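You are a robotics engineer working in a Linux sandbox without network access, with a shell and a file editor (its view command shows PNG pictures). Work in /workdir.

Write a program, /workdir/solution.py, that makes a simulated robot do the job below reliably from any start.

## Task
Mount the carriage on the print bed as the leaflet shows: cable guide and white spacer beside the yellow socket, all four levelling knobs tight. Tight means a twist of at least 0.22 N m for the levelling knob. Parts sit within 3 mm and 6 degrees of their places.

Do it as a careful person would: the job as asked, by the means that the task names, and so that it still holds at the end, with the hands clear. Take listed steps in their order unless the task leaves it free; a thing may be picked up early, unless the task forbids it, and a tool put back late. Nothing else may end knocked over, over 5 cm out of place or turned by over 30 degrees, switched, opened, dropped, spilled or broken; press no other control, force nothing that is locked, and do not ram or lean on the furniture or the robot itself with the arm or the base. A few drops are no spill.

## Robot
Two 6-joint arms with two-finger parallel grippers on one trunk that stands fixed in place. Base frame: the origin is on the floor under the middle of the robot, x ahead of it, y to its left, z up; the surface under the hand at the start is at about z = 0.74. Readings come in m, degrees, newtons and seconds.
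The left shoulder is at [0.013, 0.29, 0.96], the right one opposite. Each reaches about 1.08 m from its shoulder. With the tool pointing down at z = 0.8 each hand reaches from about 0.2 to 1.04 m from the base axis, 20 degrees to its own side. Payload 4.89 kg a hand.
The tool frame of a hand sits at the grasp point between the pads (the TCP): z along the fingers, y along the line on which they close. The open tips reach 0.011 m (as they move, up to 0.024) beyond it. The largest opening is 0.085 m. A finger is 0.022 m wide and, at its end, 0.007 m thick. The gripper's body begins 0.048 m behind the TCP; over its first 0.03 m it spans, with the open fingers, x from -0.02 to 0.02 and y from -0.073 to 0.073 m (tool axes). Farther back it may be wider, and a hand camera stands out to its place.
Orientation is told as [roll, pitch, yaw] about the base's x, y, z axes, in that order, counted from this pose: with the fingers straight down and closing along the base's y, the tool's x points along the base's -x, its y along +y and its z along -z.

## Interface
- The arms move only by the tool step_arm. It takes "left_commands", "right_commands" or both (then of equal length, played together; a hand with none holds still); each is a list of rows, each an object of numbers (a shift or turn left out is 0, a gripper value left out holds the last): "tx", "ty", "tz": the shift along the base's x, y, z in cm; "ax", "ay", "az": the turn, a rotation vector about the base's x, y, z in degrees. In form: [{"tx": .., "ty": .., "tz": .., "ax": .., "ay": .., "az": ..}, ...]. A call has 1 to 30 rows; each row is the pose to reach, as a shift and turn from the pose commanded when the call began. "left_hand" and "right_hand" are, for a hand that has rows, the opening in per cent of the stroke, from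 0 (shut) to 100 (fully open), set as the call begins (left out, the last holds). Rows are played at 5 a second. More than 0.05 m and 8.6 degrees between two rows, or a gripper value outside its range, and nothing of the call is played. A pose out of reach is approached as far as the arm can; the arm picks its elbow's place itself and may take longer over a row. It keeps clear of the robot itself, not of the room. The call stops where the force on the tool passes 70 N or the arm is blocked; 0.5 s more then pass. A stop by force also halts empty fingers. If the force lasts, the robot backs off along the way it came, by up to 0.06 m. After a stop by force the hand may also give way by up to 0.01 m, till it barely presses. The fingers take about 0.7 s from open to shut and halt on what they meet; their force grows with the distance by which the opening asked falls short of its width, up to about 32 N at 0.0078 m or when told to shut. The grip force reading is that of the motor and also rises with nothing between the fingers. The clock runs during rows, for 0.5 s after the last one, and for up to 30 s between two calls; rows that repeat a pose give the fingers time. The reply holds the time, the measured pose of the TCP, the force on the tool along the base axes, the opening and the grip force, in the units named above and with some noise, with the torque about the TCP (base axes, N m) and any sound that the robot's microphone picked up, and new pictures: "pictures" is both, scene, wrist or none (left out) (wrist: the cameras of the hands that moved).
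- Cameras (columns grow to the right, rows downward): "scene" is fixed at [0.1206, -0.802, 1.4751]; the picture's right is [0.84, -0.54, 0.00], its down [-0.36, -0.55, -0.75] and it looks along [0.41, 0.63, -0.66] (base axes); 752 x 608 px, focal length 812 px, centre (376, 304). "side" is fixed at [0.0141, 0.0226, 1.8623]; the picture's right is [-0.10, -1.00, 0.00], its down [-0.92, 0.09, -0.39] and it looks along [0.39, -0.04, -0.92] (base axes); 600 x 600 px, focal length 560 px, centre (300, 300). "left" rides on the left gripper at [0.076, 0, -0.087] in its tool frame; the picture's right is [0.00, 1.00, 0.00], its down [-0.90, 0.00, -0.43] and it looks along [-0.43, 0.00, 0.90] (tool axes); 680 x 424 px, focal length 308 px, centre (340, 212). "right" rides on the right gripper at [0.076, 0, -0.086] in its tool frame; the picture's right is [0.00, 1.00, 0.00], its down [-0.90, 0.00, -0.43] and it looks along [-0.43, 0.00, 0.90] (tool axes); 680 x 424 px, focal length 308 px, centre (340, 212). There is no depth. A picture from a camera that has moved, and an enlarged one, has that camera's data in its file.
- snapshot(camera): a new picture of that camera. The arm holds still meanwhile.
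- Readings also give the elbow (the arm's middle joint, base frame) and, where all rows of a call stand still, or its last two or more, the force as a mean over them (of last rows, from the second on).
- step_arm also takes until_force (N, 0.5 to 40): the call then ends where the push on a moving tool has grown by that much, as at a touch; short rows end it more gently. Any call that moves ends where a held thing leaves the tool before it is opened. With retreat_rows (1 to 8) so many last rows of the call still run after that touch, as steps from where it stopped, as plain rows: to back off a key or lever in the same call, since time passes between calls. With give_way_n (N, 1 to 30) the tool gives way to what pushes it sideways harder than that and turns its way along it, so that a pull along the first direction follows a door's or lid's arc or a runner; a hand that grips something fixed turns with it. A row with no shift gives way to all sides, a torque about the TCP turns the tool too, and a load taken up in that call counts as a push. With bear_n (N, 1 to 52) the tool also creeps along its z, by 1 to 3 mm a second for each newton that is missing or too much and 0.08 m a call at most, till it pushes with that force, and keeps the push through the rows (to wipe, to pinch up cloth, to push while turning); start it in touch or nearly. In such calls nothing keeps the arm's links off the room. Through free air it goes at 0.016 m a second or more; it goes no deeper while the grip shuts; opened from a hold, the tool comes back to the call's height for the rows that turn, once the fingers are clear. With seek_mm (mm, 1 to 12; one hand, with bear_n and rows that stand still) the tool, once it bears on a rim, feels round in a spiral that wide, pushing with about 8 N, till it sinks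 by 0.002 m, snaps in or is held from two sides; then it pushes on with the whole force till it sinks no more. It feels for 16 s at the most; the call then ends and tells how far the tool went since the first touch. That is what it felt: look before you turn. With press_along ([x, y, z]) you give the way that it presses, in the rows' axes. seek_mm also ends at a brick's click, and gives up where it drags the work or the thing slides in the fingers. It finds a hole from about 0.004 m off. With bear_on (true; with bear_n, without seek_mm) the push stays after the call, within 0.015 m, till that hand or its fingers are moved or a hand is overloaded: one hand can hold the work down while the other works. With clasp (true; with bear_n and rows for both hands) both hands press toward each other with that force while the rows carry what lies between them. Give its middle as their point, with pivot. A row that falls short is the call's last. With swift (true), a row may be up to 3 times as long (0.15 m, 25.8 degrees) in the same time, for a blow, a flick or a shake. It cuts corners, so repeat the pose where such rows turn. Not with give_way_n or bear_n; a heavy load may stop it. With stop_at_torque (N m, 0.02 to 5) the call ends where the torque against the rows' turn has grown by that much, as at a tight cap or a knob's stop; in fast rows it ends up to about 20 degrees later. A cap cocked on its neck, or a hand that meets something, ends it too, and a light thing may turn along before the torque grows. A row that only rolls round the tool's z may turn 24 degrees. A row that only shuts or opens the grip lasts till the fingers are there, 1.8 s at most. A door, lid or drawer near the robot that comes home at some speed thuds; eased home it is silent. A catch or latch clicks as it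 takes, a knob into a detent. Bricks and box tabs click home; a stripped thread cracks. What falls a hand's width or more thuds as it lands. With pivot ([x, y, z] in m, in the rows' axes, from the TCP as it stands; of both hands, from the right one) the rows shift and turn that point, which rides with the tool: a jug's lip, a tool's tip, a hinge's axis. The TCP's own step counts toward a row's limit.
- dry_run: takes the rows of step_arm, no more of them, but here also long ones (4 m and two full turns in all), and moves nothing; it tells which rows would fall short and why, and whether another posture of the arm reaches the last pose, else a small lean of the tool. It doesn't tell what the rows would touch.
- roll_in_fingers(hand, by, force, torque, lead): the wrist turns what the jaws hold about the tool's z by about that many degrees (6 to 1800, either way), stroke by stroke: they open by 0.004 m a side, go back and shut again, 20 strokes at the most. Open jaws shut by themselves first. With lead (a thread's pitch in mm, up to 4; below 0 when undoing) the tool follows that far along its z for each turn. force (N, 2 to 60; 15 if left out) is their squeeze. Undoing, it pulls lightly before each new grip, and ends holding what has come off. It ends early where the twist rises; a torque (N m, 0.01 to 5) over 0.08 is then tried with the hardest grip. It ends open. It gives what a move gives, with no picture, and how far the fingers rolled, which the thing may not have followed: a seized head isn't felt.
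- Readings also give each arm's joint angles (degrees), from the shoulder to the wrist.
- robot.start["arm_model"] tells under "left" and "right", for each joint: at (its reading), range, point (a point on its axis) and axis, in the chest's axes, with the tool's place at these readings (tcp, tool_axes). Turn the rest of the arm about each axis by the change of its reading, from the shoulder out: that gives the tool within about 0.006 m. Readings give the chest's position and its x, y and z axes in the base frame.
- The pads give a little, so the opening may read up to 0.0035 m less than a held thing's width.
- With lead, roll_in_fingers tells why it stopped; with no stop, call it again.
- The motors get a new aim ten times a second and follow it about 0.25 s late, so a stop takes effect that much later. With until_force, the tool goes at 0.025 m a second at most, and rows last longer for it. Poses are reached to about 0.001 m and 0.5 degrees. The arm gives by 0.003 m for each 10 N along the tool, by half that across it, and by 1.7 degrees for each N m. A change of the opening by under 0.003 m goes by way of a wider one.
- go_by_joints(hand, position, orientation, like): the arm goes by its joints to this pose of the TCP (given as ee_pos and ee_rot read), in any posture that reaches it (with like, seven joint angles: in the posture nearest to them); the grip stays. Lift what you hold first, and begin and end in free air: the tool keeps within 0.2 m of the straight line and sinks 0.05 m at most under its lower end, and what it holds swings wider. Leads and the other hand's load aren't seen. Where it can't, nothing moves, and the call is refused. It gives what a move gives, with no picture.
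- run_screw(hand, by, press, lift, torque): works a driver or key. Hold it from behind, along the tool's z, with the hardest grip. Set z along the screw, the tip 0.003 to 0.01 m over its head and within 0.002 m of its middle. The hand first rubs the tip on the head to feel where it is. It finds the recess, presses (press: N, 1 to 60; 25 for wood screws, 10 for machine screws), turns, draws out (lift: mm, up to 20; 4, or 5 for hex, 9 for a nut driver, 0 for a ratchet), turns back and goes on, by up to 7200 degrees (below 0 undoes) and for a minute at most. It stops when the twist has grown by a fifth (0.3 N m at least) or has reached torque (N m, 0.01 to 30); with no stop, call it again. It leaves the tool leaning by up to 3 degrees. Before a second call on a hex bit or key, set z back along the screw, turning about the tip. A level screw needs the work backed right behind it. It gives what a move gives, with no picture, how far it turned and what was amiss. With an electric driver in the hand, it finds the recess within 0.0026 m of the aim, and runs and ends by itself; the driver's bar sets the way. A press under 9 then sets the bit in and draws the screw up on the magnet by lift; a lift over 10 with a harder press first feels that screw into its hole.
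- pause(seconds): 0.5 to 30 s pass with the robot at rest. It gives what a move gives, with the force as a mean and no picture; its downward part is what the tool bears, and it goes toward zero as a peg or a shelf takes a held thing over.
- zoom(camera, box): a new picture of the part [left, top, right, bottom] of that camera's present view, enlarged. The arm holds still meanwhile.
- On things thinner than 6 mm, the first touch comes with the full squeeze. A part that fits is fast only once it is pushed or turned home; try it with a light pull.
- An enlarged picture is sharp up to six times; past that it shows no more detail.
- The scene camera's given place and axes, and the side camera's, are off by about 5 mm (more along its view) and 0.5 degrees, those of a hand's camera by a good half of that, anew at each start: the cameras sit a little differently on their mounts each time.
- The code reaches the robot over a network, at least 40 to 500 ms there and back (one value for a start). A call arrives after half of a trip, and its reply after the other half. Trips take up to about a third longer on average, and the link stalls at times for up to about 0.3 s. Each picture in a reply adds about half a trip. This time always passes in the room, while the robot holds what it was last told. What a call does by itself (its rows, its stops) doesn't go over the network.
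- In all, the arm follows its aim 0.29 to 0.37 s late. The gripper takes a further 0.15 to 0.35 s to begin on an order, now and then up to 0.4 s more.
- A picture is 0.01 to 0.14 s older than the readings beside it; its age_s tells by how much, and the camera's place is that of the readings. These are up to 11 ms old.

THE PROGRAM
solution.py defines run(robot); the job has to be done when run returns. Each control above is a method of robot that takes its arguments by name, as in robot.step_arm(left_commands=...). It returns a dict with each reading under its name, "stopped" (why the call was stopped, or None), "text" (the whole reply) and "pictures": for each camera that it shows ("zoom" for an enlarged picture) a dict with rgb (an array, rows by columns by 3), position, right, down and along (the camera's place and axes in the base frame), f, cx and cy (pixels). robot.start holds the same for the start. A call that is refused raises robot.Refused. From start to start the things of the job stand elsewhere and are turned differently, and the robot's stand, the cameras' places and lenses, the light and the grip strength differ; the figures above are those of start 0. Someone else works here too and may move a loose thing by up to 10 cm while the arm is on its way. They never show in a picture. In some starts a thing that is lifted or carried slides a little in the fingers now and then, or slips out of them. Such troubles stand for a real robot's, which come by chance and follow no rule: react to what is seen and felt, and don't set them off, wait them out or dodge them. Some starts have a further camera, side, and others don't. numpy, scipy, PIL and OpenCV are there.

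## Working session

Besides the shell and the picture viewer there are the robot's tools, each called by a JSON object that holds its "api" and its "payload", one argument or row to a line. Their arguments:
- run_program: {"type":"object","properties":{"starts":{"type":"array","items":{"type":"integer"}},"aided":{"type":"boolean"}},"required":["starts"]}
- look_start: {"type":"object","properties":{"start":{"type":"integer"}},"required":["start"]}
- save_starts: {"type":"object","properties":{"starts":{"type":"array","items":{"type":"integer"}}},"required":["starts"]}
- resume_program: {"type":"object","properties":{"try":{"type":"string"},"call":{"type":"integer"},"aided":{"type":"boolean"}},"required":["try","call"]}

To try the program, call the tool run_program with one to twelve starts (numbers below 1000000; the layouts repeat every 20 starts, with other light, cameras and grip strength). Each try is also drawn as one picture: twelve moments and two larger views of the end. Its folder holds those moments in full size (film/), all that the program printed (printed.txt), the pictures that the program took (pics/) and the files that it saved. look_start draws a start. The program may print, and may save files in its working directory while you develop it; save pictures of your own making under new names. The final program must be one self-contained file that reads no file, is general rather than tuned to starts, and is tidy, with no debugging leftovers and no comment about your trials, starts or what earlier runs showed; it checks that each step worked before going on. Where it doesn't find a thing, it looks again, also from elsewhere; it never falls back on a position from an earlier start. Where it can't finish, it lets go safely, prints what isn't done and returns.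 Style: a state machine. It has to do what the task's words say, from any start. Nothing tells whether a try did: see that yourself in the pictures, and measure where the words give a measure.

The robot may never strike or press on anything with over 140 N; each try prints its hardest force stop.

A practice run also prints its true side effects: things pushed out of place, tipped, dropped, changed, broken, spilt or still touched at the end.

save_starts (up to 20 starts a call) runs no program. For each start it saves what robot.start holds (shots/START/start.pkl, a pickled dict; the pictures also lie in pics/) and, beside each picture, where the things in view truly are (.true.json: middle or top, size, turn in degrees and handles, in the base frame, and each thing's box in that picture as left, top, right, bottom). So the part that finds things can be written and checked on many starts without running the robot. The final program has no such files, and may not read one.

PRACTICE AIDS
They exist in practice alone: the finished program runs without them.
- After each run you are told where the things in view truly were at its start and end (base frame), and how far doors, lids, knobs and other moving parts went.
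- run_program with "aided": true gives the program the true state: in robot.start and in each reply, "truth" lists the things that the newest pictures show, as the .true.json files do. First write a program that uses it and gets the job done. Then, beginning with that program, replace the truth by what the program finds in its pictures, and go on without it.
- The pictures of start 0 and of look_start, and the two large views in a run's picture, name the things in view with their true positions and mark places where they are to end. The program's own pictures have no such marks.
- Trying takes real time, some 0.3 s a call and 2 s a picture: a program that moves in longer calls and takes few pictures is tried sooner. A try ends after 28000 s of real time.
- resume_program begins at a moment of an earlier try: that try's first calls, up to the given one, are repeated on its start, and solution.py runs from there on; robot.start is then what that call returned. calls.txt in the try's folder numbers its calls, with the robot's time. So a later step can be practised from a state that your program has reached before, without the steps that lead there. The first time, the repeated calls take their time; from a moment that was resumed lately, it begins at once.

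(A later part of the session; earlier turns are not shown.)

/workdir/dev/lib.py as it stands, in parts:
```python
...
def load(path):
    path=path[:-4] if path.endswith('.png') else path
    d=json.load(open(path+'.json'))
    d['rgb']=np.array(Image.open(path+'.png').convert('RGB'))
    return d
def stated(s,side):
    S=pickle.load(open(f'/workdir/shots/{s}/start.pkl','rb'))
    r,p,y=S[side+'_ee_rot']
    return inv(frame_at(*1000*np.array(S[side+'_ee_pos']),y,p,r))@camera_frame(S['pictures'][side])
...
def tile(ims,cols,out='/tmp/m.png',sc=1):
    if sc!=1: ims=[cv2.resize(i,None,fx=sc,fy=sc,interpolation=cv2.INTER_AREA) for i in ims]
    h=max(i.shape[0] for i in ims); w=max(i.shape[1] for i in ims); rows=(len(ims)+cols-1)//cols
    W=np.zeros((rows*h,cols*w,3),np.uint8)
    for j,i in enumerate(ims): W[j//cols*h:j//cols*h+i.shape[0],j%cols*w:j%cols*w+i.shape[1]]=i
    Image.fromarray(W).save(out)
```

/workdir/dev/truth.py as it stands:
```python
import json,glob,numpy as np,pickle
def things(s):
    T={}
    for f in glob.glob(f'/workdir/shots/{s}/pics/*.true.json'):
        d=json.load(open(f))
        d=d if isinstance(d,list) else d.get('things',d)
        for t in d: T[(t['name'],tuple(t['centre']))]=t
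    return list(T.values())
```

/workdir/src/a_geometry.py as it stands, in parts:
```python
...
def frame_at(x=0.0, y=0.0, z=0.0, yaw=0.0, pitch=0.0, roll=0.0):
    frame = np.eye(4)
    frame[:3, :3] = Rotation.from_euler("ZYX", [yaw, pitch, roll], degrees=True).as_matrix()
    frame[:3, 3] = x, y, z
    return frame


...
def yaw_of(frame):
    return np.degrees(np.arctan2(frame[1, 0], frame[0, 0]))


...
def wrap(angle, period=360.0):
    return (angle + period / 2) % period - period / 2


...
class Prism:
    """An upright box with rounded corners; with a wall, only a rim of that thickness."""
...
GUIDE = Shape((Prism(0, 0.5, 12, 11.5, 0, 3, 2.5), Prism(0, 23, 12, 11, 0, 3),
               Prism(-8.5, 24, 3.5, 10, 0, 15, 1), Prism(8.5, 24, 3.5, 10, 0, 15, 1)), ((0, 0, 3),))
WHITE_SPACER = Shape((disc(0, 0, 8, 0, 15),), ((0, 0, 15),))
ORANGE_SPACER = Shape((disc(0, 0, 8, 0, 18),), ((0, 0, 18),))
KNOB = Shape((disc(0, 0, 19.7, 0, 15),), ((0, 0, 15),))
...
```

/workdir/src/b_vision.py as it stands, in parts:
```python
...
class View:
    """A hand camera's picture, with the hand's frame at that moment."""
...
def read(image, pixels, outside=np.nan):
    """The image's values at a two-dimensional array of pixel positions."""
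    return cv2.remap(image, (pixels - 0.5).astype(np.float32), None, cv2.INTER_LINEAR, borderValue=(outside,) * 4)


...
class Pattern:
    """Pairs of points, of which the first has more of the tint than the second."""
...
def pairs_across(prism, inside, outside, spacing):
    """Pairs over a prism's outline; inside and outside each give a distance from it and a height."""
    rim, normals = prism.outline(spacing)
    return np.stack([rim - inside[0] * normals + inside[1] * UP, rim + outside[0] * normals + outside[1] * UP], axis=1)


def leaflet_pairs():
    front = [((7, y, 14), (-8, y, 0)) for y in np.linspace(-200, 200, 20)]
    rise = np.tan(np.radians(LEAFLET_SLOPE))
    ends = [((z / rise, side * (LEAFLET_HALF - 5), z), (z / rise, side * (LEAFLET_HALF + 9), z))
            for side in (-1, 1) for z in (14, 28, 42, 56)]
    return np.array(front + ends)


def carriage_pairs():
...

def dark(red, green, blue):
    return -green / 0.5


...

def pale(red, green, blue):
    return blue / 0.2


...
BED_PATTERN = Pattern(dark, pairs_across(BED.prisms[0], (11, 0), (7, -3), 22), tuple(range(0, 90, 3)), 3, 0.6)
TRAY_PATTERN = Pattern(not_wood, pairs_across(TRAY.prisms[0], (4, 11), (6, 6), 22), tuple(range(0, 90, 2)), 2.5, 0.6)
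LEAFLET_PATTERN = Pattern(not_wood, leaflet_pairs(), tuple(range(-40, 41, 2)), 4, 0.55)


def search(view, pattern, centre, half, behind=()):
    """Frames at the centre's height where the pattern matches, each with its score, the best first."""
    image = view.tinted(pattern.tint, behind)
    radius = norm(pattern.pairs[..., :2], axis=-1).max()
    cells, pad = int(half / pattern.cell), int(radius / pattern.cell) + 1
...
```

{"api": "run_program", "payload": {
  "starts": [10,11,12,13,14,15,16,17,18,19],
  "aided": true
}}

```text
start 10: the program ran to its end; ended at 34 s after 37 calls; force stops 0; side effects: none; picture: runs/013_start10/film.png
truly, at the start (base frame, m): heated print bed middle [0.392, 0.066, 0.761], turned 92.0 degrees; cable guide middle [0.567, -0.387, 0.747], turned 41.0 degrees; short spacer middle [0.413, -0.236, 0.751], turned 1.0 degrees; tall spacer middle [0.463, -0.15, 0.753], turned -30.0 degrees; tall spacer middle [0.563, -0.212, 0.749], turned 155.0 degrees; tall spacer middle [0.249, -0.424, 0.749], turned -166.0 degrees; bed carriage middle [0.367, 0.382, 0.755], turned -78.0 degrees; levelling knob middle [0.281, -0.142, 0.751], turned -89.0 degrees; levelling knob middle [0.282, -0.212, 0.751], turned -89.0 degrees; levelling knob middle [0.356, -0.141, 0.751], turned -89.0 degrees; levelling knob middle [0.352, -0.195, 0.751], turned 7.0 degrees; print bed leaflet middle [0.635, 0.102, 0.873], turned -91.0 degrees; print bed parts tray middle [0.367, 0.382, 0.746], turned -78.0 degrees; print bed fittings tray middle [0.352, -0.216, 0.746], turned -89.0 degrees
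truly, at the end (base frame, m): heated print bed middle [0.392, 0.066, 0.761], turned 92.0 degrees; cable guide middle [0.567, -0.387, 0.747], turned 41.0 degrees; short spacer middle [0.413, -0.236, 0.751], turned 1.0 degrees; tall spacer middle [0.463, -0.15, 0.753], turned -30.0 degrees; tall spacer middle [0.563, -0.212, 0.749], turned 155.0 degrees; tall spacer middle [0.249, -0.424, 0.749], turned -166.0 degrees; bed carriage middle [0.367, 0.382, 0.755], turned -78.0 degrees; levelling knob middle [0.281, -0.142, 0.751], turned -89.0 degrees; levelling knob middle [0.282, -0.212, 0.751], turned -89.0 degrees; levelling knob middle [0.356, -0.141, 0.751], turned -89.0 degrees; levelling knob middle [0.352, -0.195, 0.751], turned 7.0 degrees; print bed parts tray middle [0.367, 0.382, 0.746], turned -78.0 degrees; print bed leaflet middle [0.635, 0.102, 0.873], turned -91.0 degrees

start 11: the program ran to its end; ended at 41 s after 37 calls; force stops 0; side effects: none; picture: runs/013_start11/film.png
truly, at the start (base frame, m): heated print bed middle [0.654, 0.067, 0.761], turned -95.0 degrees; cable guide middle [0.743, -0.307, 0.751], turned -90.0 degrees; short spacer middle [0.714, -0.372, 0.747], turned 35.0 degrees; tall spacer middle [0.753, -0.094, 0.749], turned -61.0 degrees; tall spacer middle [0.81, -0.274, 0.749], turned 64.0 degrees; tall spacer middle [0.608, -0.351, 0.753], turned -16.0 degrees; bed carriage middle [0.633, 0.341, 0.755], turned -90.0 degrees; levelling knob middle [0.603, -0.137, 0.751], turned -130.0 degrees; levelling knob middle [0.601, -0.232, 0.751], turned -90.0 degrees; levelling knob middle [0.704, -0.182, 0.751], turned -161.0 degrees; levelling knob middle [0.689, -0.256, 0.751], turned 159.0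 degrees; print bed fittings tray middle [0.671, -0.237, 0.746], turned -90.0 degrees; print bed parts tray middle [0.633, 0.341, 0.746], turned -90.0 degrees; print bed leaflet middle [0.968, 0.057, 0.873], turned -80.0 degrees
truly, at the end (base frame, m): heated print bed middle [0.654, 0.067, 0.761], turned -95.0 degrees; cable guide middle [0.743, -0.307, 0.751], turned -90.0 degrees; short spacer middle [0.714, -0.372, 0.747], turned 35.0 degrees; tall spacer middle [0.753, -0.094, 0.749], turned -61.0 degrees; tall spacer middle [0.81, -0.274, 0.749], turned 64.0 degrees; tall spacer middle [0.608, -0.351, 0.753], turned -16.0 degrees; bed carriage middle [0.633, 0.341, 0.755], turned -90.0 degrees; levelling knob middle [0.603, -0.137, 0.751], turned -130.0 degrees; levelling knob middle [0.601, -0.232, 0.751], turned -90.0 degrees; levelling knob middle [0.704, -0.182, 0.751], turned -161.0 degrees; levelling knob middle [0.689, -0.256, 0.751], turned 159.0 degrees; print bed parts tray middle [0.633, 0.341, 0.746], turned -90.0 degrees; print bed leaflet middle [0.968, 0.057, 0.873], turned -80.0 degrees

start 12: the program ran to its end; ended at 47 s after 40 calls; force stops 0; side effects: none; picture: runs/013_start12/film.png
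truly, at the start (base frame, m): heated print bed middle [0.61, 0.081, 0.761], turned -84.0 degrees; cable guide middle [0.704, -0.28, 0.751], turned 141.0 degrees; short spacer middle [0.682, -0.389, 0.747], turned 51.0 degrees; tall spacer middle [0.709, -0.154, 0.753], turned -143.0 degrees; tall spacer middle [0.771, -0.204, 0.747], turned 89.0 degrees; tall spacer middle [0.543, -0.242, 0.753], turned 92.0 degrees; bed carriage middle [0.639, 0.359, 0.755], turned -95.0 degrees; levelling knob middle [0.551, -0.112, 0.751], turned -90.0 degrees; levelling knob middle [0.551, -0.182, 0.751], turned -90.0 degrees; levelling knob middle [0.626, -0.112, 0.751], turned -90.0 degrees; levelling knob middle [0.628, -0.207, 0.751], turned -24.0 degrees; print bed fittings tray middle [0.621, -0.187, 0.746], turned -90.0 degrees; print bed leaflet middle [0.907, 0.073, 0.873], turned -96.0 degrees; print bed parts tray middle [0.639, 0.359, 0.746], turned -95.0 degrees
truly, at the end (base frame, m): heated print bed middle [0.61, 0.081, 0.761], turned -84.0 degrees; cable guide middle [0.704, -0.28, 0.751], turned 141.0 degrees; short spacer middle [0.682, -0.389, 0.747], turned 51.0 degrees; tall spacer middle [0.709, -0.154, 0.753], turned -143.0 degrees; tall spacer middle [0.771, -0.204, 0.747], turned 89.0 degrees; tall spacer middle [0.543, -0.242, 0.753], turned 92.0 degrees; bed carriage middle [0.639, 0.359, 0.755], turned -95.0 degrees; levelling knob middle [0.551, -0.112, 0.751], turned -90.0 degrees; levelling knob middle [0.551, -0.182, 0.751], turned -90.0 degrees; levelling knob middle [0.626, -0.112, 0.751], turned -90.0 degrees; levelling knob middle [0.628, -0.207, 0.751], turned -24.0 degrees; print bed parts tray middle [0.639, 0.359, 0.746], turned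 -95.0 degrees; print bed leaflet middle [0.907, 0.073, 0.873], turned -96.0 degrees

start 13: the program ran to its end; ended at 35 s after 34 calls; force stops 0; side effects: none; picture: runs/013_start13/film.png
truly, at the start (base frame, m): heated print bed middle [0.348, 0.019, 0.761], turned -87.0 degrees; cable guide middle [0.506, -0.419, 0.747], turned -105.0 degrees; short spacer middle [0.37, -0.336, 0.751], turned -179.0 degrees; tall spacer middle [0.523, -0.208, 0.749], turned 172.0 degrees; tall spacer middle [0.458, -0.259, 0.753], turned 82.0 degrees; tall spacer middle [0.218, -0.285, 0.749], turned 81.0 degrees; bed carriage middle [0.362, 0.34, 0.755], turned -106.0 degrees; levelling knob middle [0.309, -0.143, 0.751], turned 171.0 degrees; levelling knob middle [0.3, -0.253, 0.751], turned -52.0 degrees; levelling knob middle [0.376, -0.162, 0.751], turned -90.0 degrees; levelling knob middle [0.376, -0.232, 0.751], turned -90.0 degrees; print bed leaflet middle [0.681, 0.007, 0.873], turned -100.0 degrees; print bed fittings tray middle [0.371, -0.237, 0.746], turned -90.0 degrees
truly, at the end (base frame, m): heated print bed middle [0.348, 0.019, 0.761], turned -87.0 degrees; cable guide middle [0.506, -0.419, 0.747], turned -105.0 degrees; short spacer middle [0.37, -0.336, 0.751], turned -179.0 degrees; tall spacer middle [0.523, -0.208, 0.749], turned 172.0 degrees; tall spacer middle [0.458, -0.259, 0.753], turned 82.0 degrees; tall spacer middle [0.218, -0.285, 0.749], turned 81.0 degrees; bed carriage middle [0.362, 0.34, 0.755], turned -106.0 degrees; levelling knob middle [0.309, -0.143, 0.751], turned 171.0 degrees; levelling knob middle [0.3, -0.253, 0.751], turned -52.0 degrees; levelling knob middle [0.376, -0.162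, 0.751], turned -90.0 degrees; levelling knob middle [0.376, -0.232, 0.751], turned -90.0 degrees; print bed parts tray middle [0.362, 0.34, 0.746], turned -106.0 degrees

start 14: the program ran to its end; ended at 34 s after 34 calls; force stops 0; side effects: none; picture: runs/013_start14/film.png
truly, at the start (base frame, m): heated print bed middle [0.4, -0.003, 0.761], turned 12.0 degrees; cable guide middle [0.493, -0.357, 0.751], turned -90.0 degrees; short spacer middle [0.419, -0.425, 0.747], turned -17.0 degrees; tall spacer middle [0.573, -0.248, 0.749], turned 54.0 degrees; tall spacer middle [0.521, -0.299, 0.753], turned 152.0 degrees; tall spacer middle [0.376, -0.389, 0.753], turned 162.0 degrees; bed carriage middle [0.415, 0.293, 0.755], turned -100.0 degrees; levelling knob middle [0.355, -0.189, 0.751], turned 77.0 degrees; levelling knob middle [0.351, -0.282, 0.751], turned -90.0 degrees; levelling knob middle [0.475, -0.192, 0.751], turned 98.0 degrees; levelling knob middle [0.426, -0.282, 0.751], turned -90.0 degrees; print bed fittings tray middle [0.421, -0.287, 0.746], turned -90.0 degrees; print bed leaflet middle [0.727, -0.037, 0.873], turned -98.0 degrees; print bed parts tray middle [0.415, 0.293, 0.746], turned -100.0 degrees
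truly, at the end (base frame, m): heated print bed middle [0.4, -0.003, 0.761], turned 12.0 degrees; cable guide middle [0.493, -0.357, 0.751], turned -90.0 degrees; short spacer middle [0.419, -0.425, 0.747], turned -17.0 degrees; tall spacer middle [0.573, -0.248, 0.749], turned 54.0 degrees; tall spacer middle [0.521, -0.299, 0.753], turned 152.0 degrees; tall spacer middle [0.376, -0.389, 0.753], turned 162.0 degrees; bed carriage middle [0.415, 0.293, 0.755], turned -100.0 degrees; levelling knob middle [0.355, -0.189, 0.751], turned 77.0 degrees; levelling knob middle [0.351, -0.282, 0.751], turned -90.0 degrees; levelling knob middle [0.475, -0.192, 0.751], turned 98.0 degrees; levelling knob middle [0.426, -0.282, 0.751], turned -90.0 degrees; print bed parts tray middle [0.415, 0.293, 0.746], turned -100.0 degrees

start 15: the program ran to its end; ended at 50 s after 37 calls; force stops 0; side effects: none; picture: runs/013_start15/film.png
truly, at the start (base frame, m): heated print bed middle [0.382, 0.1, 0.761], turned 82.0 degrees; cable guide middle [0.552, -0.336, 0.747], turned 45.0 degrees; short spacer middle [0.423, -0.294, 0.751], turned 166.0 degrees; tall spacer middle [0.485, -0.107, 0.753], turned -34.0 degrees; tall spacer middle [0.441, -0.237, 0.753], turned -38.0 degrees; tall spacer middle [0.452, -0.39, 0.749], turned -146.0 degrees; bed carriage middle [0.363, 0.421, 0.755], turned -95.0 degrees; levelling knob middle [0.271, -0.092, 0.751], turned -30.0 degrees; levelling knob middle [0.301, -0.182, 0.751], turned -90.0 degrees; levelling knob middle [0.409, -0.087, 0.751], turned -104.0 degrees; levelling knob middle [0.378, -0.241, 0.751], turned 49.0 degrees; print bed leaflet middle [0.666, 0.026, 0.873], turned -103.0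 degrees; print bed fittings tray middle [0.371, -0.187, 0.746], turned -90.0 degrees; print bed parts tray middle [0.363, 0.421, 0.746], turned -95.0 degrees
truly, at the end (base frame, m): heated print bed middle [0.382, 0.1, 0.761], turned 82.0 degrees; cable guide middle [0.552, -0.336, 0.747], turned 45.0 degrees; short spacer middle [0.423, -0.294, 0.751], turned 166.0 degrees; tall spacer middle [0.485, -0.107, 0.753], turned -34.0 degrees; tall spacer middle [0.441, -0.237, 0.753], turned -38.0 degrees; tall spacer middle [0.452, -0.39, 0.749], turned -146.0 degrees; bed carriage middle [0.363, 0.421, 0.755], turned -95.0 degrees; levelling knob middle [0.271, -0.092, 0.751], turned -30.0 degrees; levelling knob middle [0.301, -0.182, 0.751], turned -90.0 degrees; levelling knob middle [0.409, -0.087, 0.751], turned -104.0 degrees; levelling knob middle [0.378, -0.241, 0.751], turned 49.0 degrees; print bed parts tray middle [0.363, 0.421, 0.746], turned -95.0 degrees

start 16: the program ran to its end; ended at 42 s after 37 calls; force stops 0; side effects: none; picture: runs/013_start16/film.png
truly, at the start (base frame, m): heated print bed middle [0.648, 0.092, 0.761], turned -88.0 degrees; cable guide middle [0.592, -0.395, 0.747], turned -72.0 degrees; short spacer middle [0.628, -0.326, 0.747], turned -170.0 degrees; tall spacer middle [0.633, -0.062, 0.753], turned -168.0 degrees; tall spacer middle [0.663, -0.163, 0.753], turned 123.0 degrees; tall spacer middle [0.504, -0.323, 0.749], turned -22.0 degrees; bed carriage middle [0.589, 0.368, 0.755], turned -85.0 degrees; levelling knob middle [0.532, -0.106, 0.751], turned 104.0 degrees; levelling knob middle [0.52, -0.177, 0.751], turned -85.0 degrees; levelling knob middle [0.589, -0.101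, 0.751], turned -85.0 degrees; levelling knob middle [0.594, -0.171, 0.751], turned -85.0 degrees; print bed parts tray middle [0.589, 0.368, 0.746], turned -85.0 degrees; print bed fittings tray middle [0.59, -0.176, 0.746], turned -85.0 degrees; print bed leaflet middle [0.912, 0.119, 0.873], turned -98.0 degrees
truly, at the end (base frame, m): heated print bed middle [0.648, 0.092, 0.761], turned -88.0 degrees; cable guide middle [0.592, -0.395, 0.747], turned -72.0 degrees; short spacer middle [0.628, -0.326, 0.747], turned -170.0 degrees; tall spacer middle [0.633, -0.062, 0.753], turned -168.0 degrees; tall spacer middle [0.663, -0.163, 0.753], turned 123.0 degrees; tall spacer middle [0.504, -0.323, 0.749], turned -22.0 degrees; bed carriage middle [0.589, 0.368, 0.755], turned -85.0 degrees; levelling knob middle [0.532, -0.106, 0.751], turned 104.0 degrees; levelling knob middle [0.52, -0.177, 0.751], turned -85.0 degrees; levelling knob middle [0.589, -0.101, 0.751], turned -85.0 degrees; levelling knob middle [0.594, -0.171, 0.751], turned -85.0 degrees; print bed parts tray middle [0.589, 0.368, 0.746], turned -85.0 degrees; print bed leaflet middle [0.912, 0.119, 0.873], turned -98.0 degrees

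start 17: the program ran to its end; ended at 34 s after 37 calls; force stops 0; side effects: none; picture: runs/013_start17/film.png
truly, at the start (base frame, m): heated print bed middle [0.439, 0.058, 0.761], turned 17.0 degrees; cable guide middle [0.506, -0.297, 0.751], turned -133.0 degrees; short spacer middle [0.403, -0.332, 0.751], turned 56.0 degrees; tall spacer middle [0.529, -0.134, 0.753], turned 166.0 degrees; tall spacer middle [0.508, -0.221, 0.753], turned -90.0 degrees; tall spacer middle [0.285, -0.36, 0.749], turned 165.0 degrees; bed carriage middle [0.416, 0.343, 0.755], turned -94.0 degrees; levelling knob middle [0.321, -0.165, 0.751], turned -165.0 degrees; levelling knob middle [0.353, -0.235, 0.751], turned -90.0 degrees; levelling knob middle [0.441, -0.138, 0.751], turned 128.0 degrees; levelling knob middle [0.413, -0.248, 0.751], turned -54.0 degrees; print bed leaflet middle [0.715, 0.113, 0.873], turned -96.0 degrees; print bed fittings tray middle [0.423, -0.24, 0.746], turned -90.0 degrees; print bed parts tray middle [0.416, 0.343, 0.746], turned -94.0 degrees
truly, at the end (base frame, m): heated print bed middle [0.439, 0.058, 0.761], turned 17.0 degrees; cable guide middle [0.506, -0.297, 0.751], turned -133.0 degrees; short spacer middle [0.403, -0.332, 0.751], turned 56.0 degrees; tall spacer middle [0.529, -0.134, 0.753], turned 166.0 degrees; tall spacer middle [0.508, -0.221, 0.753], turned -90.0 degrees; tall spacer middle [0.285, -0.36, 0.749], turned 165.0 degrees; bed carriage middle [0.416, 0.343, 0.755], turned -94.0 degrees; levelling knob middle [0.321, -0.165, 0.751], turned -165.0 degrees; levelling knob middle [0.353, -0.235, 0.751], turned -90.0 degrees; levelling knob middle [0.441, -0.138, 0.751], turned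 128.0 degrees; levelling knob middle [0.413, -0.248, 0.751], turned -54.0 degrees; print bed parts tray middle [0.416, 0.343, 0.746], turned -94.0 degrees; print bed leaflet middle [0.715, 0.113, 0.873], turned -96.0 degrees

start 18: the program ran to its end; ended at 46 s after 37 calls; force stops 0; side effects: none; picture: runs/013_start18/film.png
truly, at the start (base frame, m): heated print bed middle [0.369, 0.004, 0.761], turned -106.0 degrees; cable guide middle [0.476, -0.391, 0.751], turned -166.0 degrees; short spacer middle [0.397, -0.412, 0.751], turned -170.0 degrees; tall spacer middle [0.455, -0.189, 0.753], turned 36.0 degrees; tall spacer middle [0.474, -0.323, 0.753], turned 102.0 degrees; tall spacer middle [0.348, -0.392, 0.753], turned -86.0 degrees; bed carriage middle [0.355, 0.308, 0.755], turned -77.0 degrees; levelling knob middle [0.3, -0.242, 0.751], turned -84.0 degrees; levelling knob middle [0.307, -0.311, 0.751], turned -84.0 degrees; levelling knob middle [0.358, -0.211, 0.751], turned 165.0 degrees; levelling knob middle [0.381, -0.304, 0.751], turned -84.0 degrees; print bed leaflet middle [0.638, -0.066, 0.873], turned -87.0 degrees; print bed fittings tray middle [0.377, -0.31, 0.746], turned -84.0 degrees
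truly, at the end (base frame, m): heated print bed middle [0.369, 0.004, 0.761], turned -106.0 degrees; cable guide middle [0.476, -0.391, 0.751], turned -166.0 degrees; short spacer middle [0.397, -0.412, 0.751], turned -170.0 degrees; tall spacer middle [0.455, -0.189, 0.753], turned 36.0 degrees; tall spacer middle [0.474, -0.323, 0.753], turned 102.0 degrees; tall spacer middle [0.348, -0.392, 0.753], turned -86.0 degrees; bed carriage middle [0.355, 0.308, 0.755], turned -77.0 degrees; levelling knob middle [0.3, -0.242, 0.751], turned -84.0 degrees; levelling knob middle [0.307, -0.311, 0.751], turned -84.0 degrees; levelling knob middle [0.358, -0.211, 0.751], turned 165.0 degrees; levelling knob middle [0.381, -0.304, 0.751], turned -84.0 degrees; print bed parts tray middle [0.355, 0.308, 0.746], turned -77.0 degrees

start 19: the program ran to its end; ended at 36 s after 37 calls; force stops 0; side effects: none; picture: runs/013_start19/film.png
truly, at the start (base frame, m): heated print bed middle [0.362, 0.028, 0.761], turned -91.0 degrees; cable guide middle [0.434, -0.408, 0.747], turned 97.0 degrees; short spacer middle [0.388, -0.367, 0.751], turned -47.0 degrees; tall spacer middle [0.443, -0.237, 0.753], turned -25.0 degrees; tall spacer middle [0.477, -0.28, 0.753], turned 63.0 degrees; tall spacer middle [0.334, -0.426, 0.749], turned -151.0 degrees; bed carriage middle [0.39, 0.308, 0.755], turned -86.0 degrees; levelling knob middle [0.279, -0.189, 0.751], turned -54.0 degrees; levelling knob middle [0.298, -0.26, 0.751], turned -91.0 degrees; levelling knob middle [0.374, -0.191, 0.751], turned -91.0 degrees; levelling knob middle [0.36, -0.263, 0.751], turned 4.0 degrees; print bed leaflet middle [0.659, 0.097, 0.873], turned -96.0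 degrees; print bed fittings tray middle [0.368, -0.266, 0.746], turned -91.0 degrees; print bed parts tray middle [0.39, 0.308, 0.746], turned -86.0 degrees
truly, at the end (base frame, m): heated print bed middle [0.362, 0.028, 0.761], turned -91.0 degrees; cable guide middle [0.434, -0.408, 0.747], turned 97.0 degrees; short spacer middle [0.388, -0.367, 0.751], turned -47.0 degrees; tall spacer middle [0.443, -0.237, 0.753], turned -25.0 degrees; tall spacer middle [0.477, -0.28, 0.753], turned 63.0 degrees; tall spacer middle [0.334, -0.426, 0.749], turned -151.0 degrees; bed carriage middle [0.39, 0.308, 0.755], turned -86.0 degrees; levelling knob middle [0.279, -0.189, 0.751], turned -54.0 degrees; levelling knob middle [0.298, -0.26, 0.751], turned -91.0 degrees; levelling knob middle [0.374, -0.191, 0.751], turned -91.0 degrees; levelling knob middle [0.36, -0.263, 0.751], turned 4.0 degrees; print bed parts tray middle [0.39, 0.308, 0.746], turned -86.0 degrees; print bed leaflet middle [0.659, 0.097, 0.873], turned -96.0 degrees
```

```bash
cd /workdir; ls runs/013_start12 runs/013_start12/pics; grep -h "False" runs/013*/log.txt | head; cat > dev/survey.py <<'E'
from lib import *
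import os
def views(s):
    """name -> list of View"""
    D=f'/workdir/runs/012_start{s}/' if s<10 else f'/workdir/runs/013_start{s}/'
    txt=open(D+('printed.txt' if s<10 else 'log.txt')).read()
    tags=[l.split('PIC ')[1].split()[:3] for l in txt.splitlines() if 'PIC ' in l]
    fs=[f for f in sorted(glob.glob(D+'pics/*.png')) if not os.path.basename(f).startswith('000')]
    assert len(fs)==len(tags),(s,len(fs),len(tags))
    M={k:stated(s,k) for k in('left','right')}
    return [(n,View(load(f),M[side],np.zeros(6),float(w))) for (n,side,w),f in zip(tags,fs)]
if __name__=='__main__':
    ims=[]
    for s in map(int,sys.argv[2:]):
        ims+=[v.rgb.astype(np.uint8) for n,v in views(s) if n in sys.argv[1].split(',')]
    tile(ims,3,sc=0.85)
E
cd dev; python survey.py A,B,C 4 11 13 7
```

```text
runs/013_start12:
calls.txt
film
film.png
log.txt
pics
printed.txt
solution.py

runs/013_start12/pics:
000_left.json
000_left.png
000_right.json
000_right.png
000_scene.json
000_scene.png
000_side.json
000_side.png
007_right.json
007_right.png
011_right.json
011_right.png
014_right.json
014_right.png
018_right.json
018_right.png
021_right.json
021_right.png
025_right.json
025_right.png
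028_right.json
028_right.png
032_right.json
032_right.png
035_right.json
035_right.png
039_right.json
039_right.png
044_left.json
044_left.png
048_left.json
048_left.png
```

View /tmp/m.png

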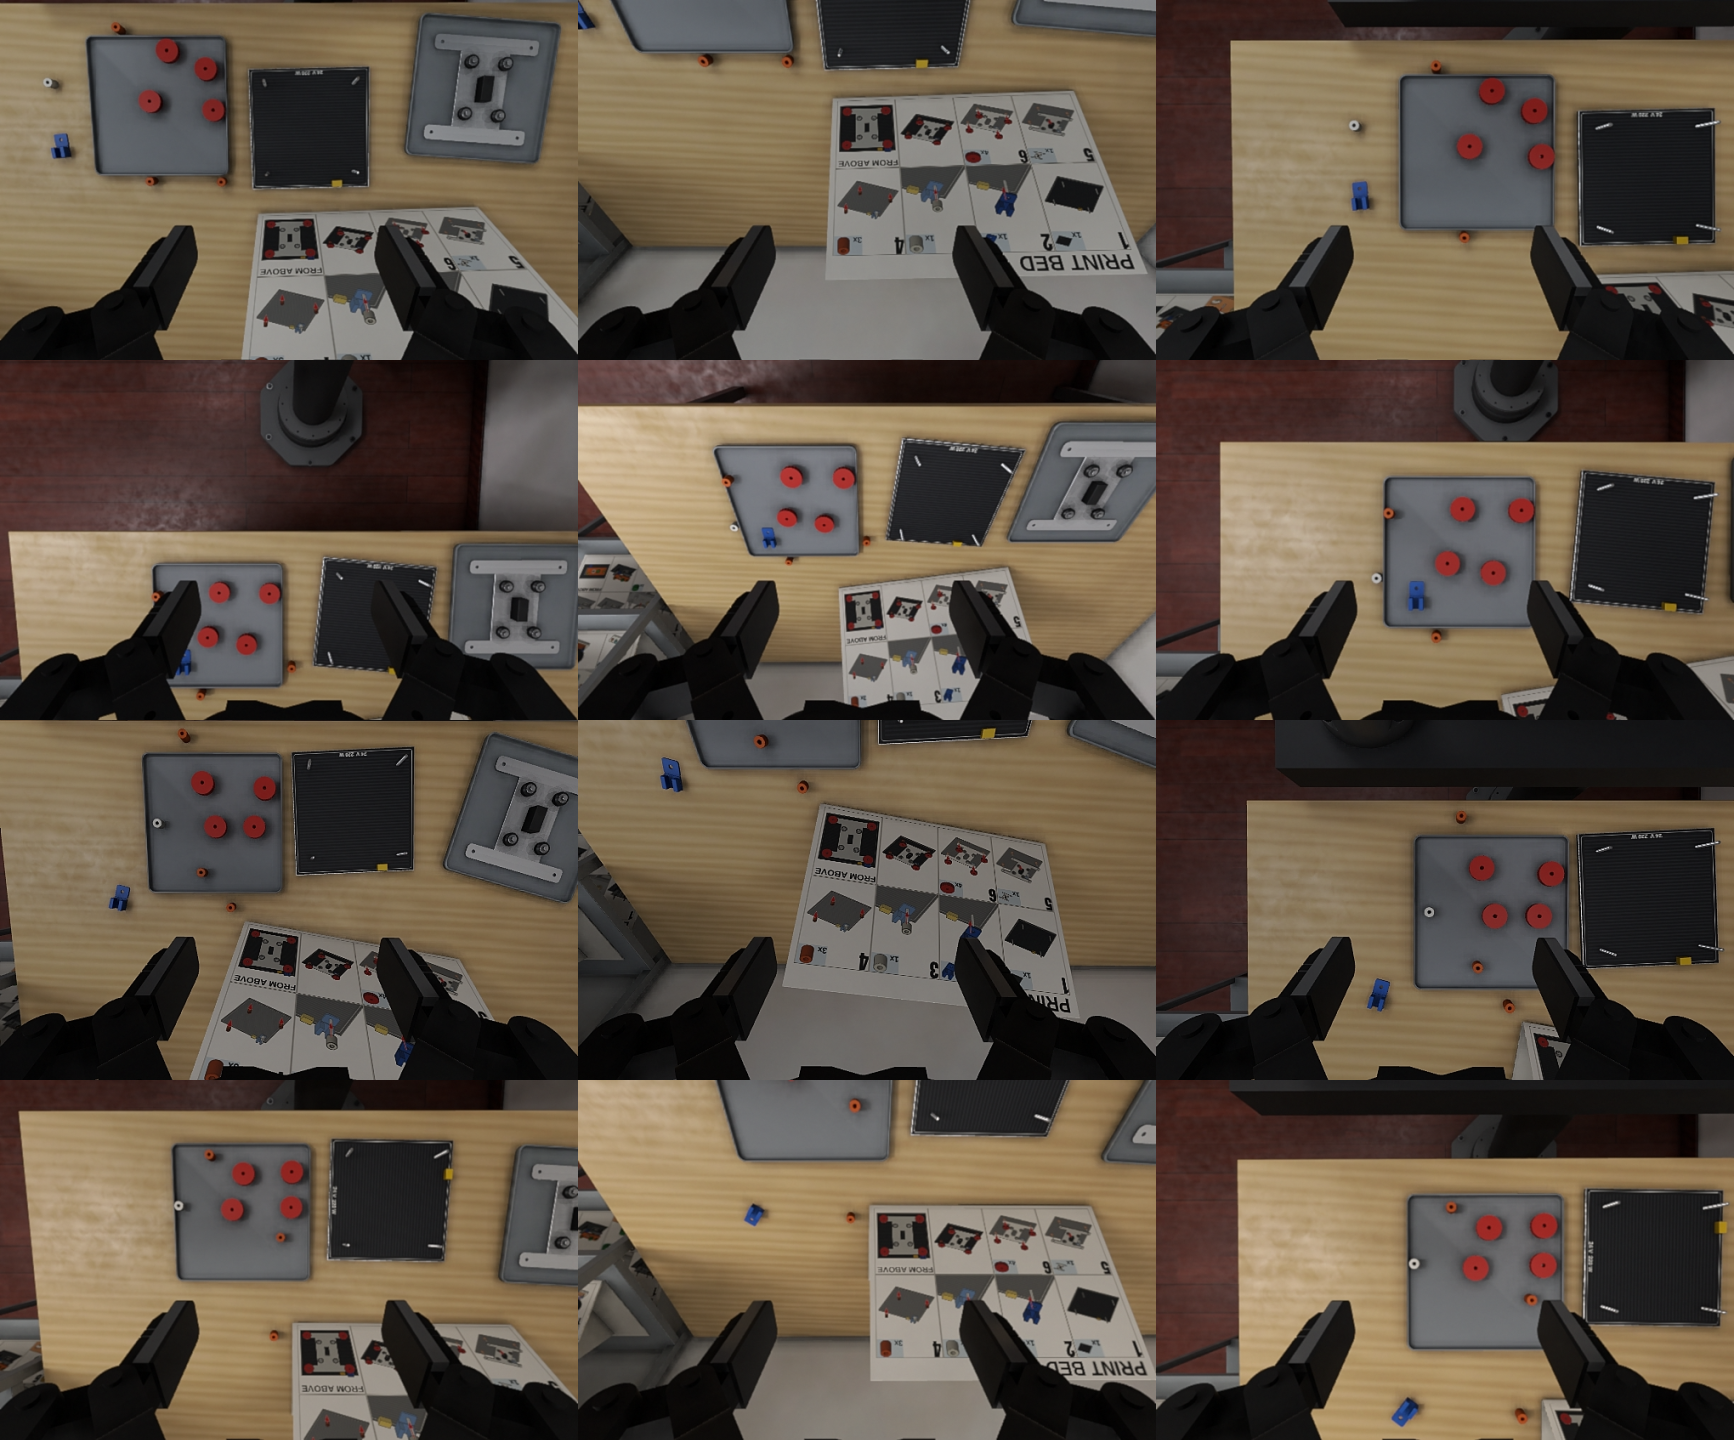

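```bash
cd /workdir; python - <<'E'
s=open('src/b_vision.py').read()
s=s.replace('''def pale(red, green, blue):
    return blue / 0.2
''','''def pale(red, green, blue):
    return np.minimum(red, blue) / 0.35
''')
s=s.replace('''LEAFLET_PATTERN = Pattern(not_wood, leaflet_pairs(), tuple(range(-40, 41, 2)), 4, 0.55)
''','''LEAFLET_PATTERN = Pattern(not_wood, leaflet_pairs(), tuple(range(-40, 41, 2)), 4, 0.55)
CARRIAGE_PATTERN = Pattern(dark, carriage_pairs(), tuple(range(0, 180, 3)), 3, 0.6)
GUIDE_PATTERN = Pattern(bluish, guide_pairs(), tuple(range(0, 360, 10)), 2, 0.6)
WHITE_PATTERN = Pattern(pale, pairs_across(WHITE_SPACER.prisms[0], (2.5, 15), (11, 8), 4), (0,), 1, 0.6)
ORANGE_PATTERN = Pattern(warm, pairs_across(ORANGE_SPACER.prisms[0], (2.5, 9), (11, 9), 4), (0,), 1, 0.7)
KNOB_PATTERN = Pattern(warm, pairs_across(KNOB.prisms[0], (4, 8), (8, 8), 8), (0,), 2, 0.7)
''')
s=s.replace('''def dark(red''','''def guide_pairs():
    return np.vstack([pairs_across(GUIDE.prisms[0], (3, 3), (8, 3), 8)[:9],
                      pairs_across(Prism(0, 24, 12, 10, 0, 0), (3, 15), (8, 8), 8)[:9]])


def dark(red''')
open('src/b_vision.py','w').write(s)
E
cd dev; cat > t2.py <<'E'
from survey import *
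def tf(s,n):
    out=[]
    for t in things(s):
        if n in t['name']:
            f=frame_at(*np.array(t['centre'][:2])*1e3,t['foot_top_z'][0]*1e3,t['yaw'])
            if n=='guide': f=f@frame_at(0,-11.5,0)
            if n=='leaflet': f=f@frame_at(yaw=90)@frame_at(-96.5)
            out.append(f)
    return out
if __name__=='__main__':
  for name,pat,z,per in (('heated',BED_PATTERN,747,90),('tray',TRAY_PATTERN,740,90),('leaflet',LEAFLET_PATTERN,740,360),('carriage',CARRIAGE_PATTERN,744,180)):
    if name not in sys.argv[1:]: continue
    pat=Pattern(pat.tint,pat.pairs,pat.yaws,pat.cell,0.3)
    for s in range(20):
        line=''; t=time.time()
        for n,v in views(s):
            if n not in (('A','B','C','D') if name!='carriage' else ('A','B','LA','carriage')): continue
            F=search(v,pat,np.array([600,0,z]),550); T=tf(s,name); fa=0; line+=' | '+n
            for f,sc in F:
                d=[norm((f-g)[:2,3]) for g in T]
                if d and min(d)<40:
                    g=T[np.argmin(d)]; line+=' %.2f(%.0f,%.0f,%.0f)'%(sc,*(f-g)[:2,3],wrap(yaw_of(f)-yaw_of(g),per))
                else: fa=max(fa,sc)
            if fa: line+=' F%.2f'%fa
        print(name,s,line,'%.1fs'%(time.time()-t))
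E
(python t2.py heated leaflet > /tmp/o1 &  python t2.py tray carriage > /tmp/o2; wait); cat /tmp/o1 /tmp/o2
```

```text
heated 0  | A 0.97(1,2,-1) F0.59 | B 0.48(21,1,1) F0.48 | C 0.86(0,-2,-0) F0.54 | D 0.56(3,-3,0) F0.55 5.2s
heated 1  | A 1.00(-4,2,0) 0.37(-12,28,3) F0.61 | B 0.45(3,3,-1) F0.51 | C 0.91(-4,3,-0) F0.63 | D 0.62(0,-3,0) F0.65 4.9s
heated 2  | A 0.77(-3,3,-0) F0.62 | B 0.96(-7,1,0) F0.56 | C 0.95(-9,7,0) F0.55 | D 0.55(-8,3,-0) F0.52 4.7s
heated 3  | A 0.98(-1,-2,0) F0.55 | B 0.43(10,-2,-1) F0.52 | C 0.91(-3,-1,-0) F0.55 | D 0.61(3,-3,-0) F0.53 4.6s
heated 4  | A 0.97(-0,-0,0) F0.50 | B F0.50 | C 0.90(0,1,1) 0.35(-23,-30,27) F0.51 | D 0.71(6,1,0) F0.40 4.3s
heated 5  | A 0.76(-0,-3,-1) F0.65 | B 0.97(0,-3,-1) F0.62 | C 0.90(-1,-5,-1) F0.60 | D 0.64(6,-6,-2) F0.51 4.3s
heated 6  | A 0.73(5,1,-1) F0.61 | B 0.99(3,-1,-0) F0.61 | C 0.89(1,-1,-1) F0.53 | D 0.60(3,2,-1) F0.53 4.6s
heated 7  | A 0.98(-2,3,1) F0.56 | B 0.43(-2,7,-3) F0.45 | C 0.93(-1,5,1) F0.54 | D 0.64(5,3,1) F0.60 4.7s
heated 8  | A 0.98(-0,-2,-0) 0.42(0,31,6) F0.54 | B 0.43(35,-1,1) F0.49 | C 0.89(-0,-3,-0) F0.55 | D 0.65(9,-5,-0) F0.56 4.4s
heated 9  | A 0.99(-2,2,1) F0.67 | B 0.43(-1,2,-1) F0.50 | C 0.97(-5,4,-0) F0.62 | D 0.59(2,1,0) F0.62 4.4s
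heated 10  | A 0.98(-4,5,1) F0.66 | B F0.60 | C 0.93(-3,6,1) 0.41(-30,-13,5) F0.68 | D 0.61(2,4,1) F0.47 4.6s
heated 11  | A 0.74(1,-4,0) F0.62 | B 0.96(4,-5,0) F0.63 | C 0.86(1,-8,0) F0.59 | D 0.62(6,-8,-0) F0.61 4.7s
heated 12  | A 0.77(-0,-1,-1) F0.55 | B 0.99(-2,0,-0) F0.69 | C 0.91(-2,1,-0) F0.60 | D 0.64(5,0,-1) F0.66 4.5s
heated 13  | A 0.97(-3,1,-0) F0.62 | B 0.34(-1,-1,0) F0.51 | C 0.93(-3,-0,-0) F0.60 | D 0.67(5,-2,-1) F0.67 4.5s
heated 14  | A 1.00(-2,8,-0) F0.59 | B 0.44(-4,7,-1) F0.51 | C 0.90(-1,12,-1) F0.56 | D 0.59(1,8,-1) F0.66 4.3s
heated 15  | A 1.00(3,-2,0) 0.40(6,25,14) F0.56 | B 0.41(28,-4,-0) F0.50 | C 0.89(2,-3,1) F0.56 | D 0.63(7,-2,-0) F0.57 4.2s
heated 16  | A 0.71(-3,-2,1) F0.55 | B 0.94(-0,-4,1) F0.61 | C 0.85(-3,-7,1) F0.57 | D 0.57(-1,-8,0) F0.48 4.5s
heated 17  | A 0.97(-5,8,-0) 0.33(32,4,-35) F0.56 | B F0.52 | C 0.89(-4,7,-1) 0.39(-28,4,-2) F0.55 | D 0.62(-1,6,-1) 0.41(24,18,-7) F0.53 4.7s
heated 18  | A 0.98(-1,0,1) F0.61 | B 0.36(5,-2,1) F0.51 | C 0.91(-5,2,1) F0.64 | D 0.61(1,-0,0) F0.63 5.2s
heated 19  | A 0.99(0,2,1) 0.42(25,1,7) F0.57 | B F0.58 | C 0.91(1,2,1) F0.55 | D 0.73(5,-1,1) F0.59 4.5s
leaflet 0  | A 0.75(-1,6,0) F0.77 | B 1.00(5,3,-0) F0.57 | C F0.69 | D 1.00(1,0,-0) F0.50 3.0s
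leaflet 1  | A 0.86(-5,-0,0) F0.63 | B 1.00(-3,2,-1) F0.45 | C F0.71 | D 0.79(-5,-7,-1) F0.46 2.8s
leaflet 2  | A F0.78 | B F0.95 | C F0.73 | D F0.89 3.2s
leaflet 3  | A 0.89(-0,-1,0) F0.72 | B 1.00(1,-2,-0) F0.53 | C F0.79 | D 1.00(-4,-2,-0) F0.58 2.5s
leaflet 4  | A 1.00(-1,1,-1) F0.67 | B 1.00(2,1,-1) F0.51 | C F0.60 | D 0.56(4,-37,-1) F0.45 2.8s
leaflet 5  | A F0.74 | B 1.00(-2,-4,-1) F0.74 | C F0.57 | D 0.82(-1,-11,-1) F0.48 2.8s
leaflet 6  | A F0.73 | B F0.75 | C F0.72 | D F0.97 2.6s
leaflet 7  | A 0.75(-3,0,-0) F0.83 | B 1.00(-2,1,-0) F0.58 | C F0.85 | D 0.70(-3,-16,-1) F0.70 2.7s
leaflet 8  | A 0.71(-2,-6,-0) F0.85 | B 0.88(1,-6,-0) F0.79 | C F0.83 | D 0.36(-3,5,-1) F0.76 2.8s
leaflet 9  | A 0.67(1,-4,1) F0.78 | B 0.82(1,-4,0) F0.73 | C F0.82 | D 0.42(4,-26,-0) F0.59 2.9s
leaflet 10  | A 1.00(-3,5,-0) F0.67 | B 1.00(-4,4,-0) F0.48 | C F0.60 | D 0.69(-5,-36,-0) F0.49 3.5s
leaflet 11  | A F0.75 | B 0.97(-2,-6,1) F0.73 | C F0.77 | D 0.78(-1,-7,-1) F0.71 2.8s
leaflet 12  | A F0.82 | B 1.00(-3,-2,-0) F0.82 | C F0.81 | D 0.83(-2,-12,-0) F0.44 3.1s
leaflet 13  | A 0.82(-2,1,-0) F0.84 | B 1.00(-0,2,-1) 0.49(8,-16,1) F0.58 | C F0.88 | D 0.78(-6,-13,-1) F0.86 3.0s
leaflet 14  | A 0.64(-1,-2,0) F0.66 | B 1.00(-3,6,0) 0.47(9,-20,-0) F0.60 | C F0.78 | D 0.81(-5,-3,0) F0.52 2.7s
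leaflet 15  | A 0.86(2,-6,0) F0.62 | B 1.00(4,-3,-0) F0.47 | C F0.65 | D 1.00(1,-10,0) F0.45 3.0s
leaflet 16  | A F0.74 | B 1.00(-4,-7,-0) F0.63 | C F0.73 | D 0.74(-5,-19,-0) F0.42 2.8s
leaflet 17  | A 0.78(-8,6,-0) F0.63 | B 1.00(-4,6,-0) 0.46(36,14,2) F0.52 | C F0.59 | D 0.68(-6,-20,-1) F0.47 3.1s
leaflet 18  | A 0.93(-1,2,-1) F0.63 | B 1.00(-0,1,-1) F0.54 | C F0.74 | D 0.96(-0,-2,-0) F0.47 2.9s
leaflet 19  | A 0.96(0,3,-0) F0.76 | B 1.00(3,3,-0) 0.47(30,7,2) F0.51 | C F0.80 | D F0.64 2.7s
tray 0  | A 0.98(2,7,0) 0.64(1,-3,-1) F0.50 | B 0.50(4,5,1) 0.32(1,-7,4) F0.43 | C 0.92(1,4,0) F0.45 | D 0.72(1,4,0) F0.53 10.5s
tray 1  | A 1.00(-2,-1,1) 0.61(-5,1,0) F0.52 | B 0.50(-0,-3,1) F0.48 | C 0.90(-3,0,1) F0.46 | D 0.73(-2,-0,1) F0.44 9.5s
tray 2  | A 0.82(-3,-0,0) 0.34(-5,1,-1) F0.54 | B 0.99(-5,-1,0) 0.66(-8,-0,0) F0.61 | C 0.85(-5,1,1) F0.54 | D 0.74(-4,0,1) F0.46 9.3s
tray 3  | A 0.97(-1,-2,0) 0.42(-1,-7,1) 0.31(-1,-39,-8) F0.49 | B 0.50(1,-2,1) F0.52 | C 0.89(-0,-2,0) F0.50 | D 0.97(-0,-1,-2) F0.54 9.6s
tray 4  | A 0.99(1,1,1) F1.00 | B 0.41(3,-1,1) F0.45 | C 0.93(1,1,1) F0.45 | D 0.66(3,-0,1) F0.43 9.4s
tray 5  | A 0.78(-0,-3,1) 0.57(1,-6,-1) F0.46 | B 0.99(0,-4,0) 0.81(1,-5,-1) F0.48 | C 0.98(-0,-3,0) F0.45 | D 0.68(0,-2,-2) F0.48 9.7s
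tray 6  | A 0.58(1,-2,1) 0.31(3,-7,0) F0.46 | B 0.95(3,-4,1) 0.66(2,-2,0) F0.53 | C 0.85(1,-1,1) F0.47 | D 0.95(1,-0,0) F0.51 9.2s
tray 7  | A 1.00(-2,-0,1) 0.52(-6,-2,4) F0.51 | B 0.50(0,-2,1) F0.59 | C 0.89(-1,2,1) F0.45 | D 1.00(-1,1,0) F0.45 8.7s
tray 8  | A 1.00(2,1,0) 0.48(1,-8,-0) F0.63 | B 0.50(3,0,1) F0.49 | C 0.86(-1,-0,0) F0.57 | D 1.00(2,-1,0) F0.42 9.9s
tray 9  | A 0.98(-0,1,1) 0.57(-3,-2,2) F0.50 | B 0.50(2,0,1) F0.48 | C 0.88(-1,1,1) F0.49 | D 1.00(1,1,1) F0.42 10.3s
tray 10  | A 1.00(-2,1,0) 0.59(-4,4,1) F0.54 | B 0.34(-1,-1,1) F0.59 | C 0.95(-2,3,0) F0.45 | D 0.64(-1,3,0) F0.50 10.3s
tray 11  | A 0.57(1,0,0) 0.39(3,-7,1) F0.47 | B 0.98(4,-0,0) 0.79(7,-7,1) 0.32(-11,-34,6) F0.52 | C 0.89(2,-2,0) F0.48 | D 0.98(6,-3,0) F0.44 10.2s
tray 12  | A 0.82(-0,-1,1) 0.36(-1,-2,-0) F0.48 | B 1.00(-0,-2,1) 0.70(-1,-2,0) F0.55 | C 0.89(-1,-1,1) F0.44 | D 0.77(0,-0,1) F0.51 10.6s
tray 13  | A 1.00(-3,1,0) F0.70 | B 0.36(-2,-0,1) F0.45 | C 0.89(-2,1,0) F0.52 | D 1.00(-1,1,0) F0.46 10.1s
tray 14  | A 1.00(-1,3,1) 0.85(-3,12,1) F0.52 | B 0.50(0,1,1) 0.34(-4,5,0) F0.46 | C 0.86(0,7,1) F0.46 | D 0.95(-1,6,0) F0.46 10.0s
tray 15  | A 0.95(3,-4,-2) 0.55(6,-7,-0) F0.51 | B 0.39(3,-4,1) F0.54 | C 0.88(4,-4,-2) F0.44 | D 0.68(4,-3,-2) F0.50 9.5s
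tray 16  | A 0.86(-3,-1,-0) 0.45(-2,-7,1) F0.47 | B 1.00(1,-0,-0) 0.61(-2,-10,1) F0.50 | C 0.93(-1,-3,-0) F0.45 | D 0.61(-0,-3,-0) F0.50 10.2s
tray 17  | A 0.98(-4,8,0) 0.68(-5,6,-1) F0.50 | B 0.50(-1,7,1) F0.52 | C 0.89(-4,6,0) F0.45 | D 0.66(-2,6,1) F0.43 9.9s
tray 18  | A 0.99(-1,-2,-0) F0.76 | B 0.39(-0,-1,-0) F0.43 | C 0.92(0,1,-0) F0.44 | D 0.75(1,1,0) F0.48 9.0s
tray 19  | A 0.95(2,2,1) 0.75(3,-0,-0) F0.50 | B 0.36(3,0,2) F0.60 | C 0.86(2,3,1) F0.46 | D 0.71(4,3,1) F0.43 8.6s
carriage 0  | A 0.70(2,-1,0) F0.44 | B F0.45 | LA 0.92(5,2,0) F0.37 | carriage 0.83(4,1,0) F0.42 8.6s
carriage 1  | A 0.63(-4,4,0) 0.33(19,-18,22) F0.46 | B F0.47 | LA 0.95(-2,5,0) F0.36 | carriage 0.95(0,3,0) F0.47 8.5s
carriage 2  | A F0.41 | B 0.68(-7,3,1) F0.49 | LA 0.96(-2,3,1) F0.44 | carriage 0.95(1,2,1) F0.41 8.4s
carriage 3  | A F0.46 | B F0.45 | LA 0.87(3,-6,0) F0.38 | carriage 0.81(1,-4,1) F0.48 8.7s
carriage 4  | A 0.77(2,1,-0) F0.46 | B F0.51 | LA 0.92(3,-1,1) F0.38 | carriage 0.85(5,-1,0) F0.43 9.1s
carriage 5  | A 0.44(-7,-4,-4) F0.41 | B 0.73(1,-4,0) F0.48 | LA 0.96(3,-3,0) F0.38 | carriage 0.80(2,-2,-0) F0.45 9.5s
carriage 6  | A 0.42(0,-2,-2) F0.36 | B 0.64(2,-1,-0) F0.46 | LA 0.86(-1,0,-0) F0.36 | carriage 0.79(-0,-0,-0) F0.34 9.0s
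carriage 7  | A F0.43 | B F0.47 | LA 0.94(2,-3,0) F0.38 | carriage 0.87(2,-3,0) F0.38 9.5s
carriage 8  | A F0.40 | B F0.52 | LA 0.93(2,0,-1) F0.38 | carriage 0.85(1,-1,-1) F0.43 9.2s
carriage 9  | A 0.43(1,-4,-5) F0.39 | B F0.49 | LA 0.86(-0,-3,-0) F0.41 | carriage 0.79(-0,-3,-1) F0.43 9.2s
carriage 10  | A 0.51(-4,5,1) 0.35(17,-13,14) F0.45 | B F0.50 | LA 0.90(0,-2,0) F0.36 | carriage 0.84(0,-2,-0) F0.44 9.0s
carriage 11  | A 0.46(-1,-10,-2) F0.37 | B 0.70(6,-7,1) F0.50 | LA 0.82(1,4,-0) F0.44 | carriage 0.77(1,3,-1) F0.45 8.9s
carriage 12  | A 0.39(-12,0,-3) F0.43 | B 0.67(-1,1,1) F0.45 | LA 0.89(5,4,1) F0.40 | carriage 0.79(3,2,-0) F0.45 8.9s
carriage 13  | A 0.73(-1,3,-1) 0.31(33,-19,28) F0.45 | B F0.47 | LA 0.88(-1,-1,-1) F0.38 | carriage 0.79(-1,-0,-0) F0.46 9.0s
carriage 14  | A 0.74(-2,12,1) F0.48 | B F0.48 | LA 0.85(-1,-4,1) F0.38 | carriage 0.80(-3,-3,1) F0.52 9.1s
carriage 15  | A 0.43(12,-19,-9) F0.42 | B F0.46 | LA 0.91(1,1,1) F0.38 | carriage 0.87(1,1,0) F0.41 9.2s
carriage 16  | A 0.66(-4,-7,0) F0.38 | B 0.56(-2,-13,1) F0.45 | LA 0.90(4,1,0) F0.40 | carriage 0.86(4,1,-1) F0.47 9.9s
carriage 17  | A 0.70(-4,10,0) F0.44 | B F0.45 | LA 0.94(1,-2,1) F0.40 | carriage 0.83(1,-2,0) F0.43 9.0s
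carriage 18  | A 0.67(1,1,0) F0.46 | B F0.47 | LA 0.89(-1,-2,-1) F0.41 | carriage 0.86(0,-2,-1) F0.42 8.9s
carriage 19  | A 0.78(2,4,-1) F0.51 | B F0.47 | LA 0.94(-1,-2,-1) F0.42 | carriage 0.89(-0,-2,-1) F0.46 9.0s
```

```bash
cd /workdir/dev; python survey.py A,B,D 2 6 9
```

```text
(no output)
```

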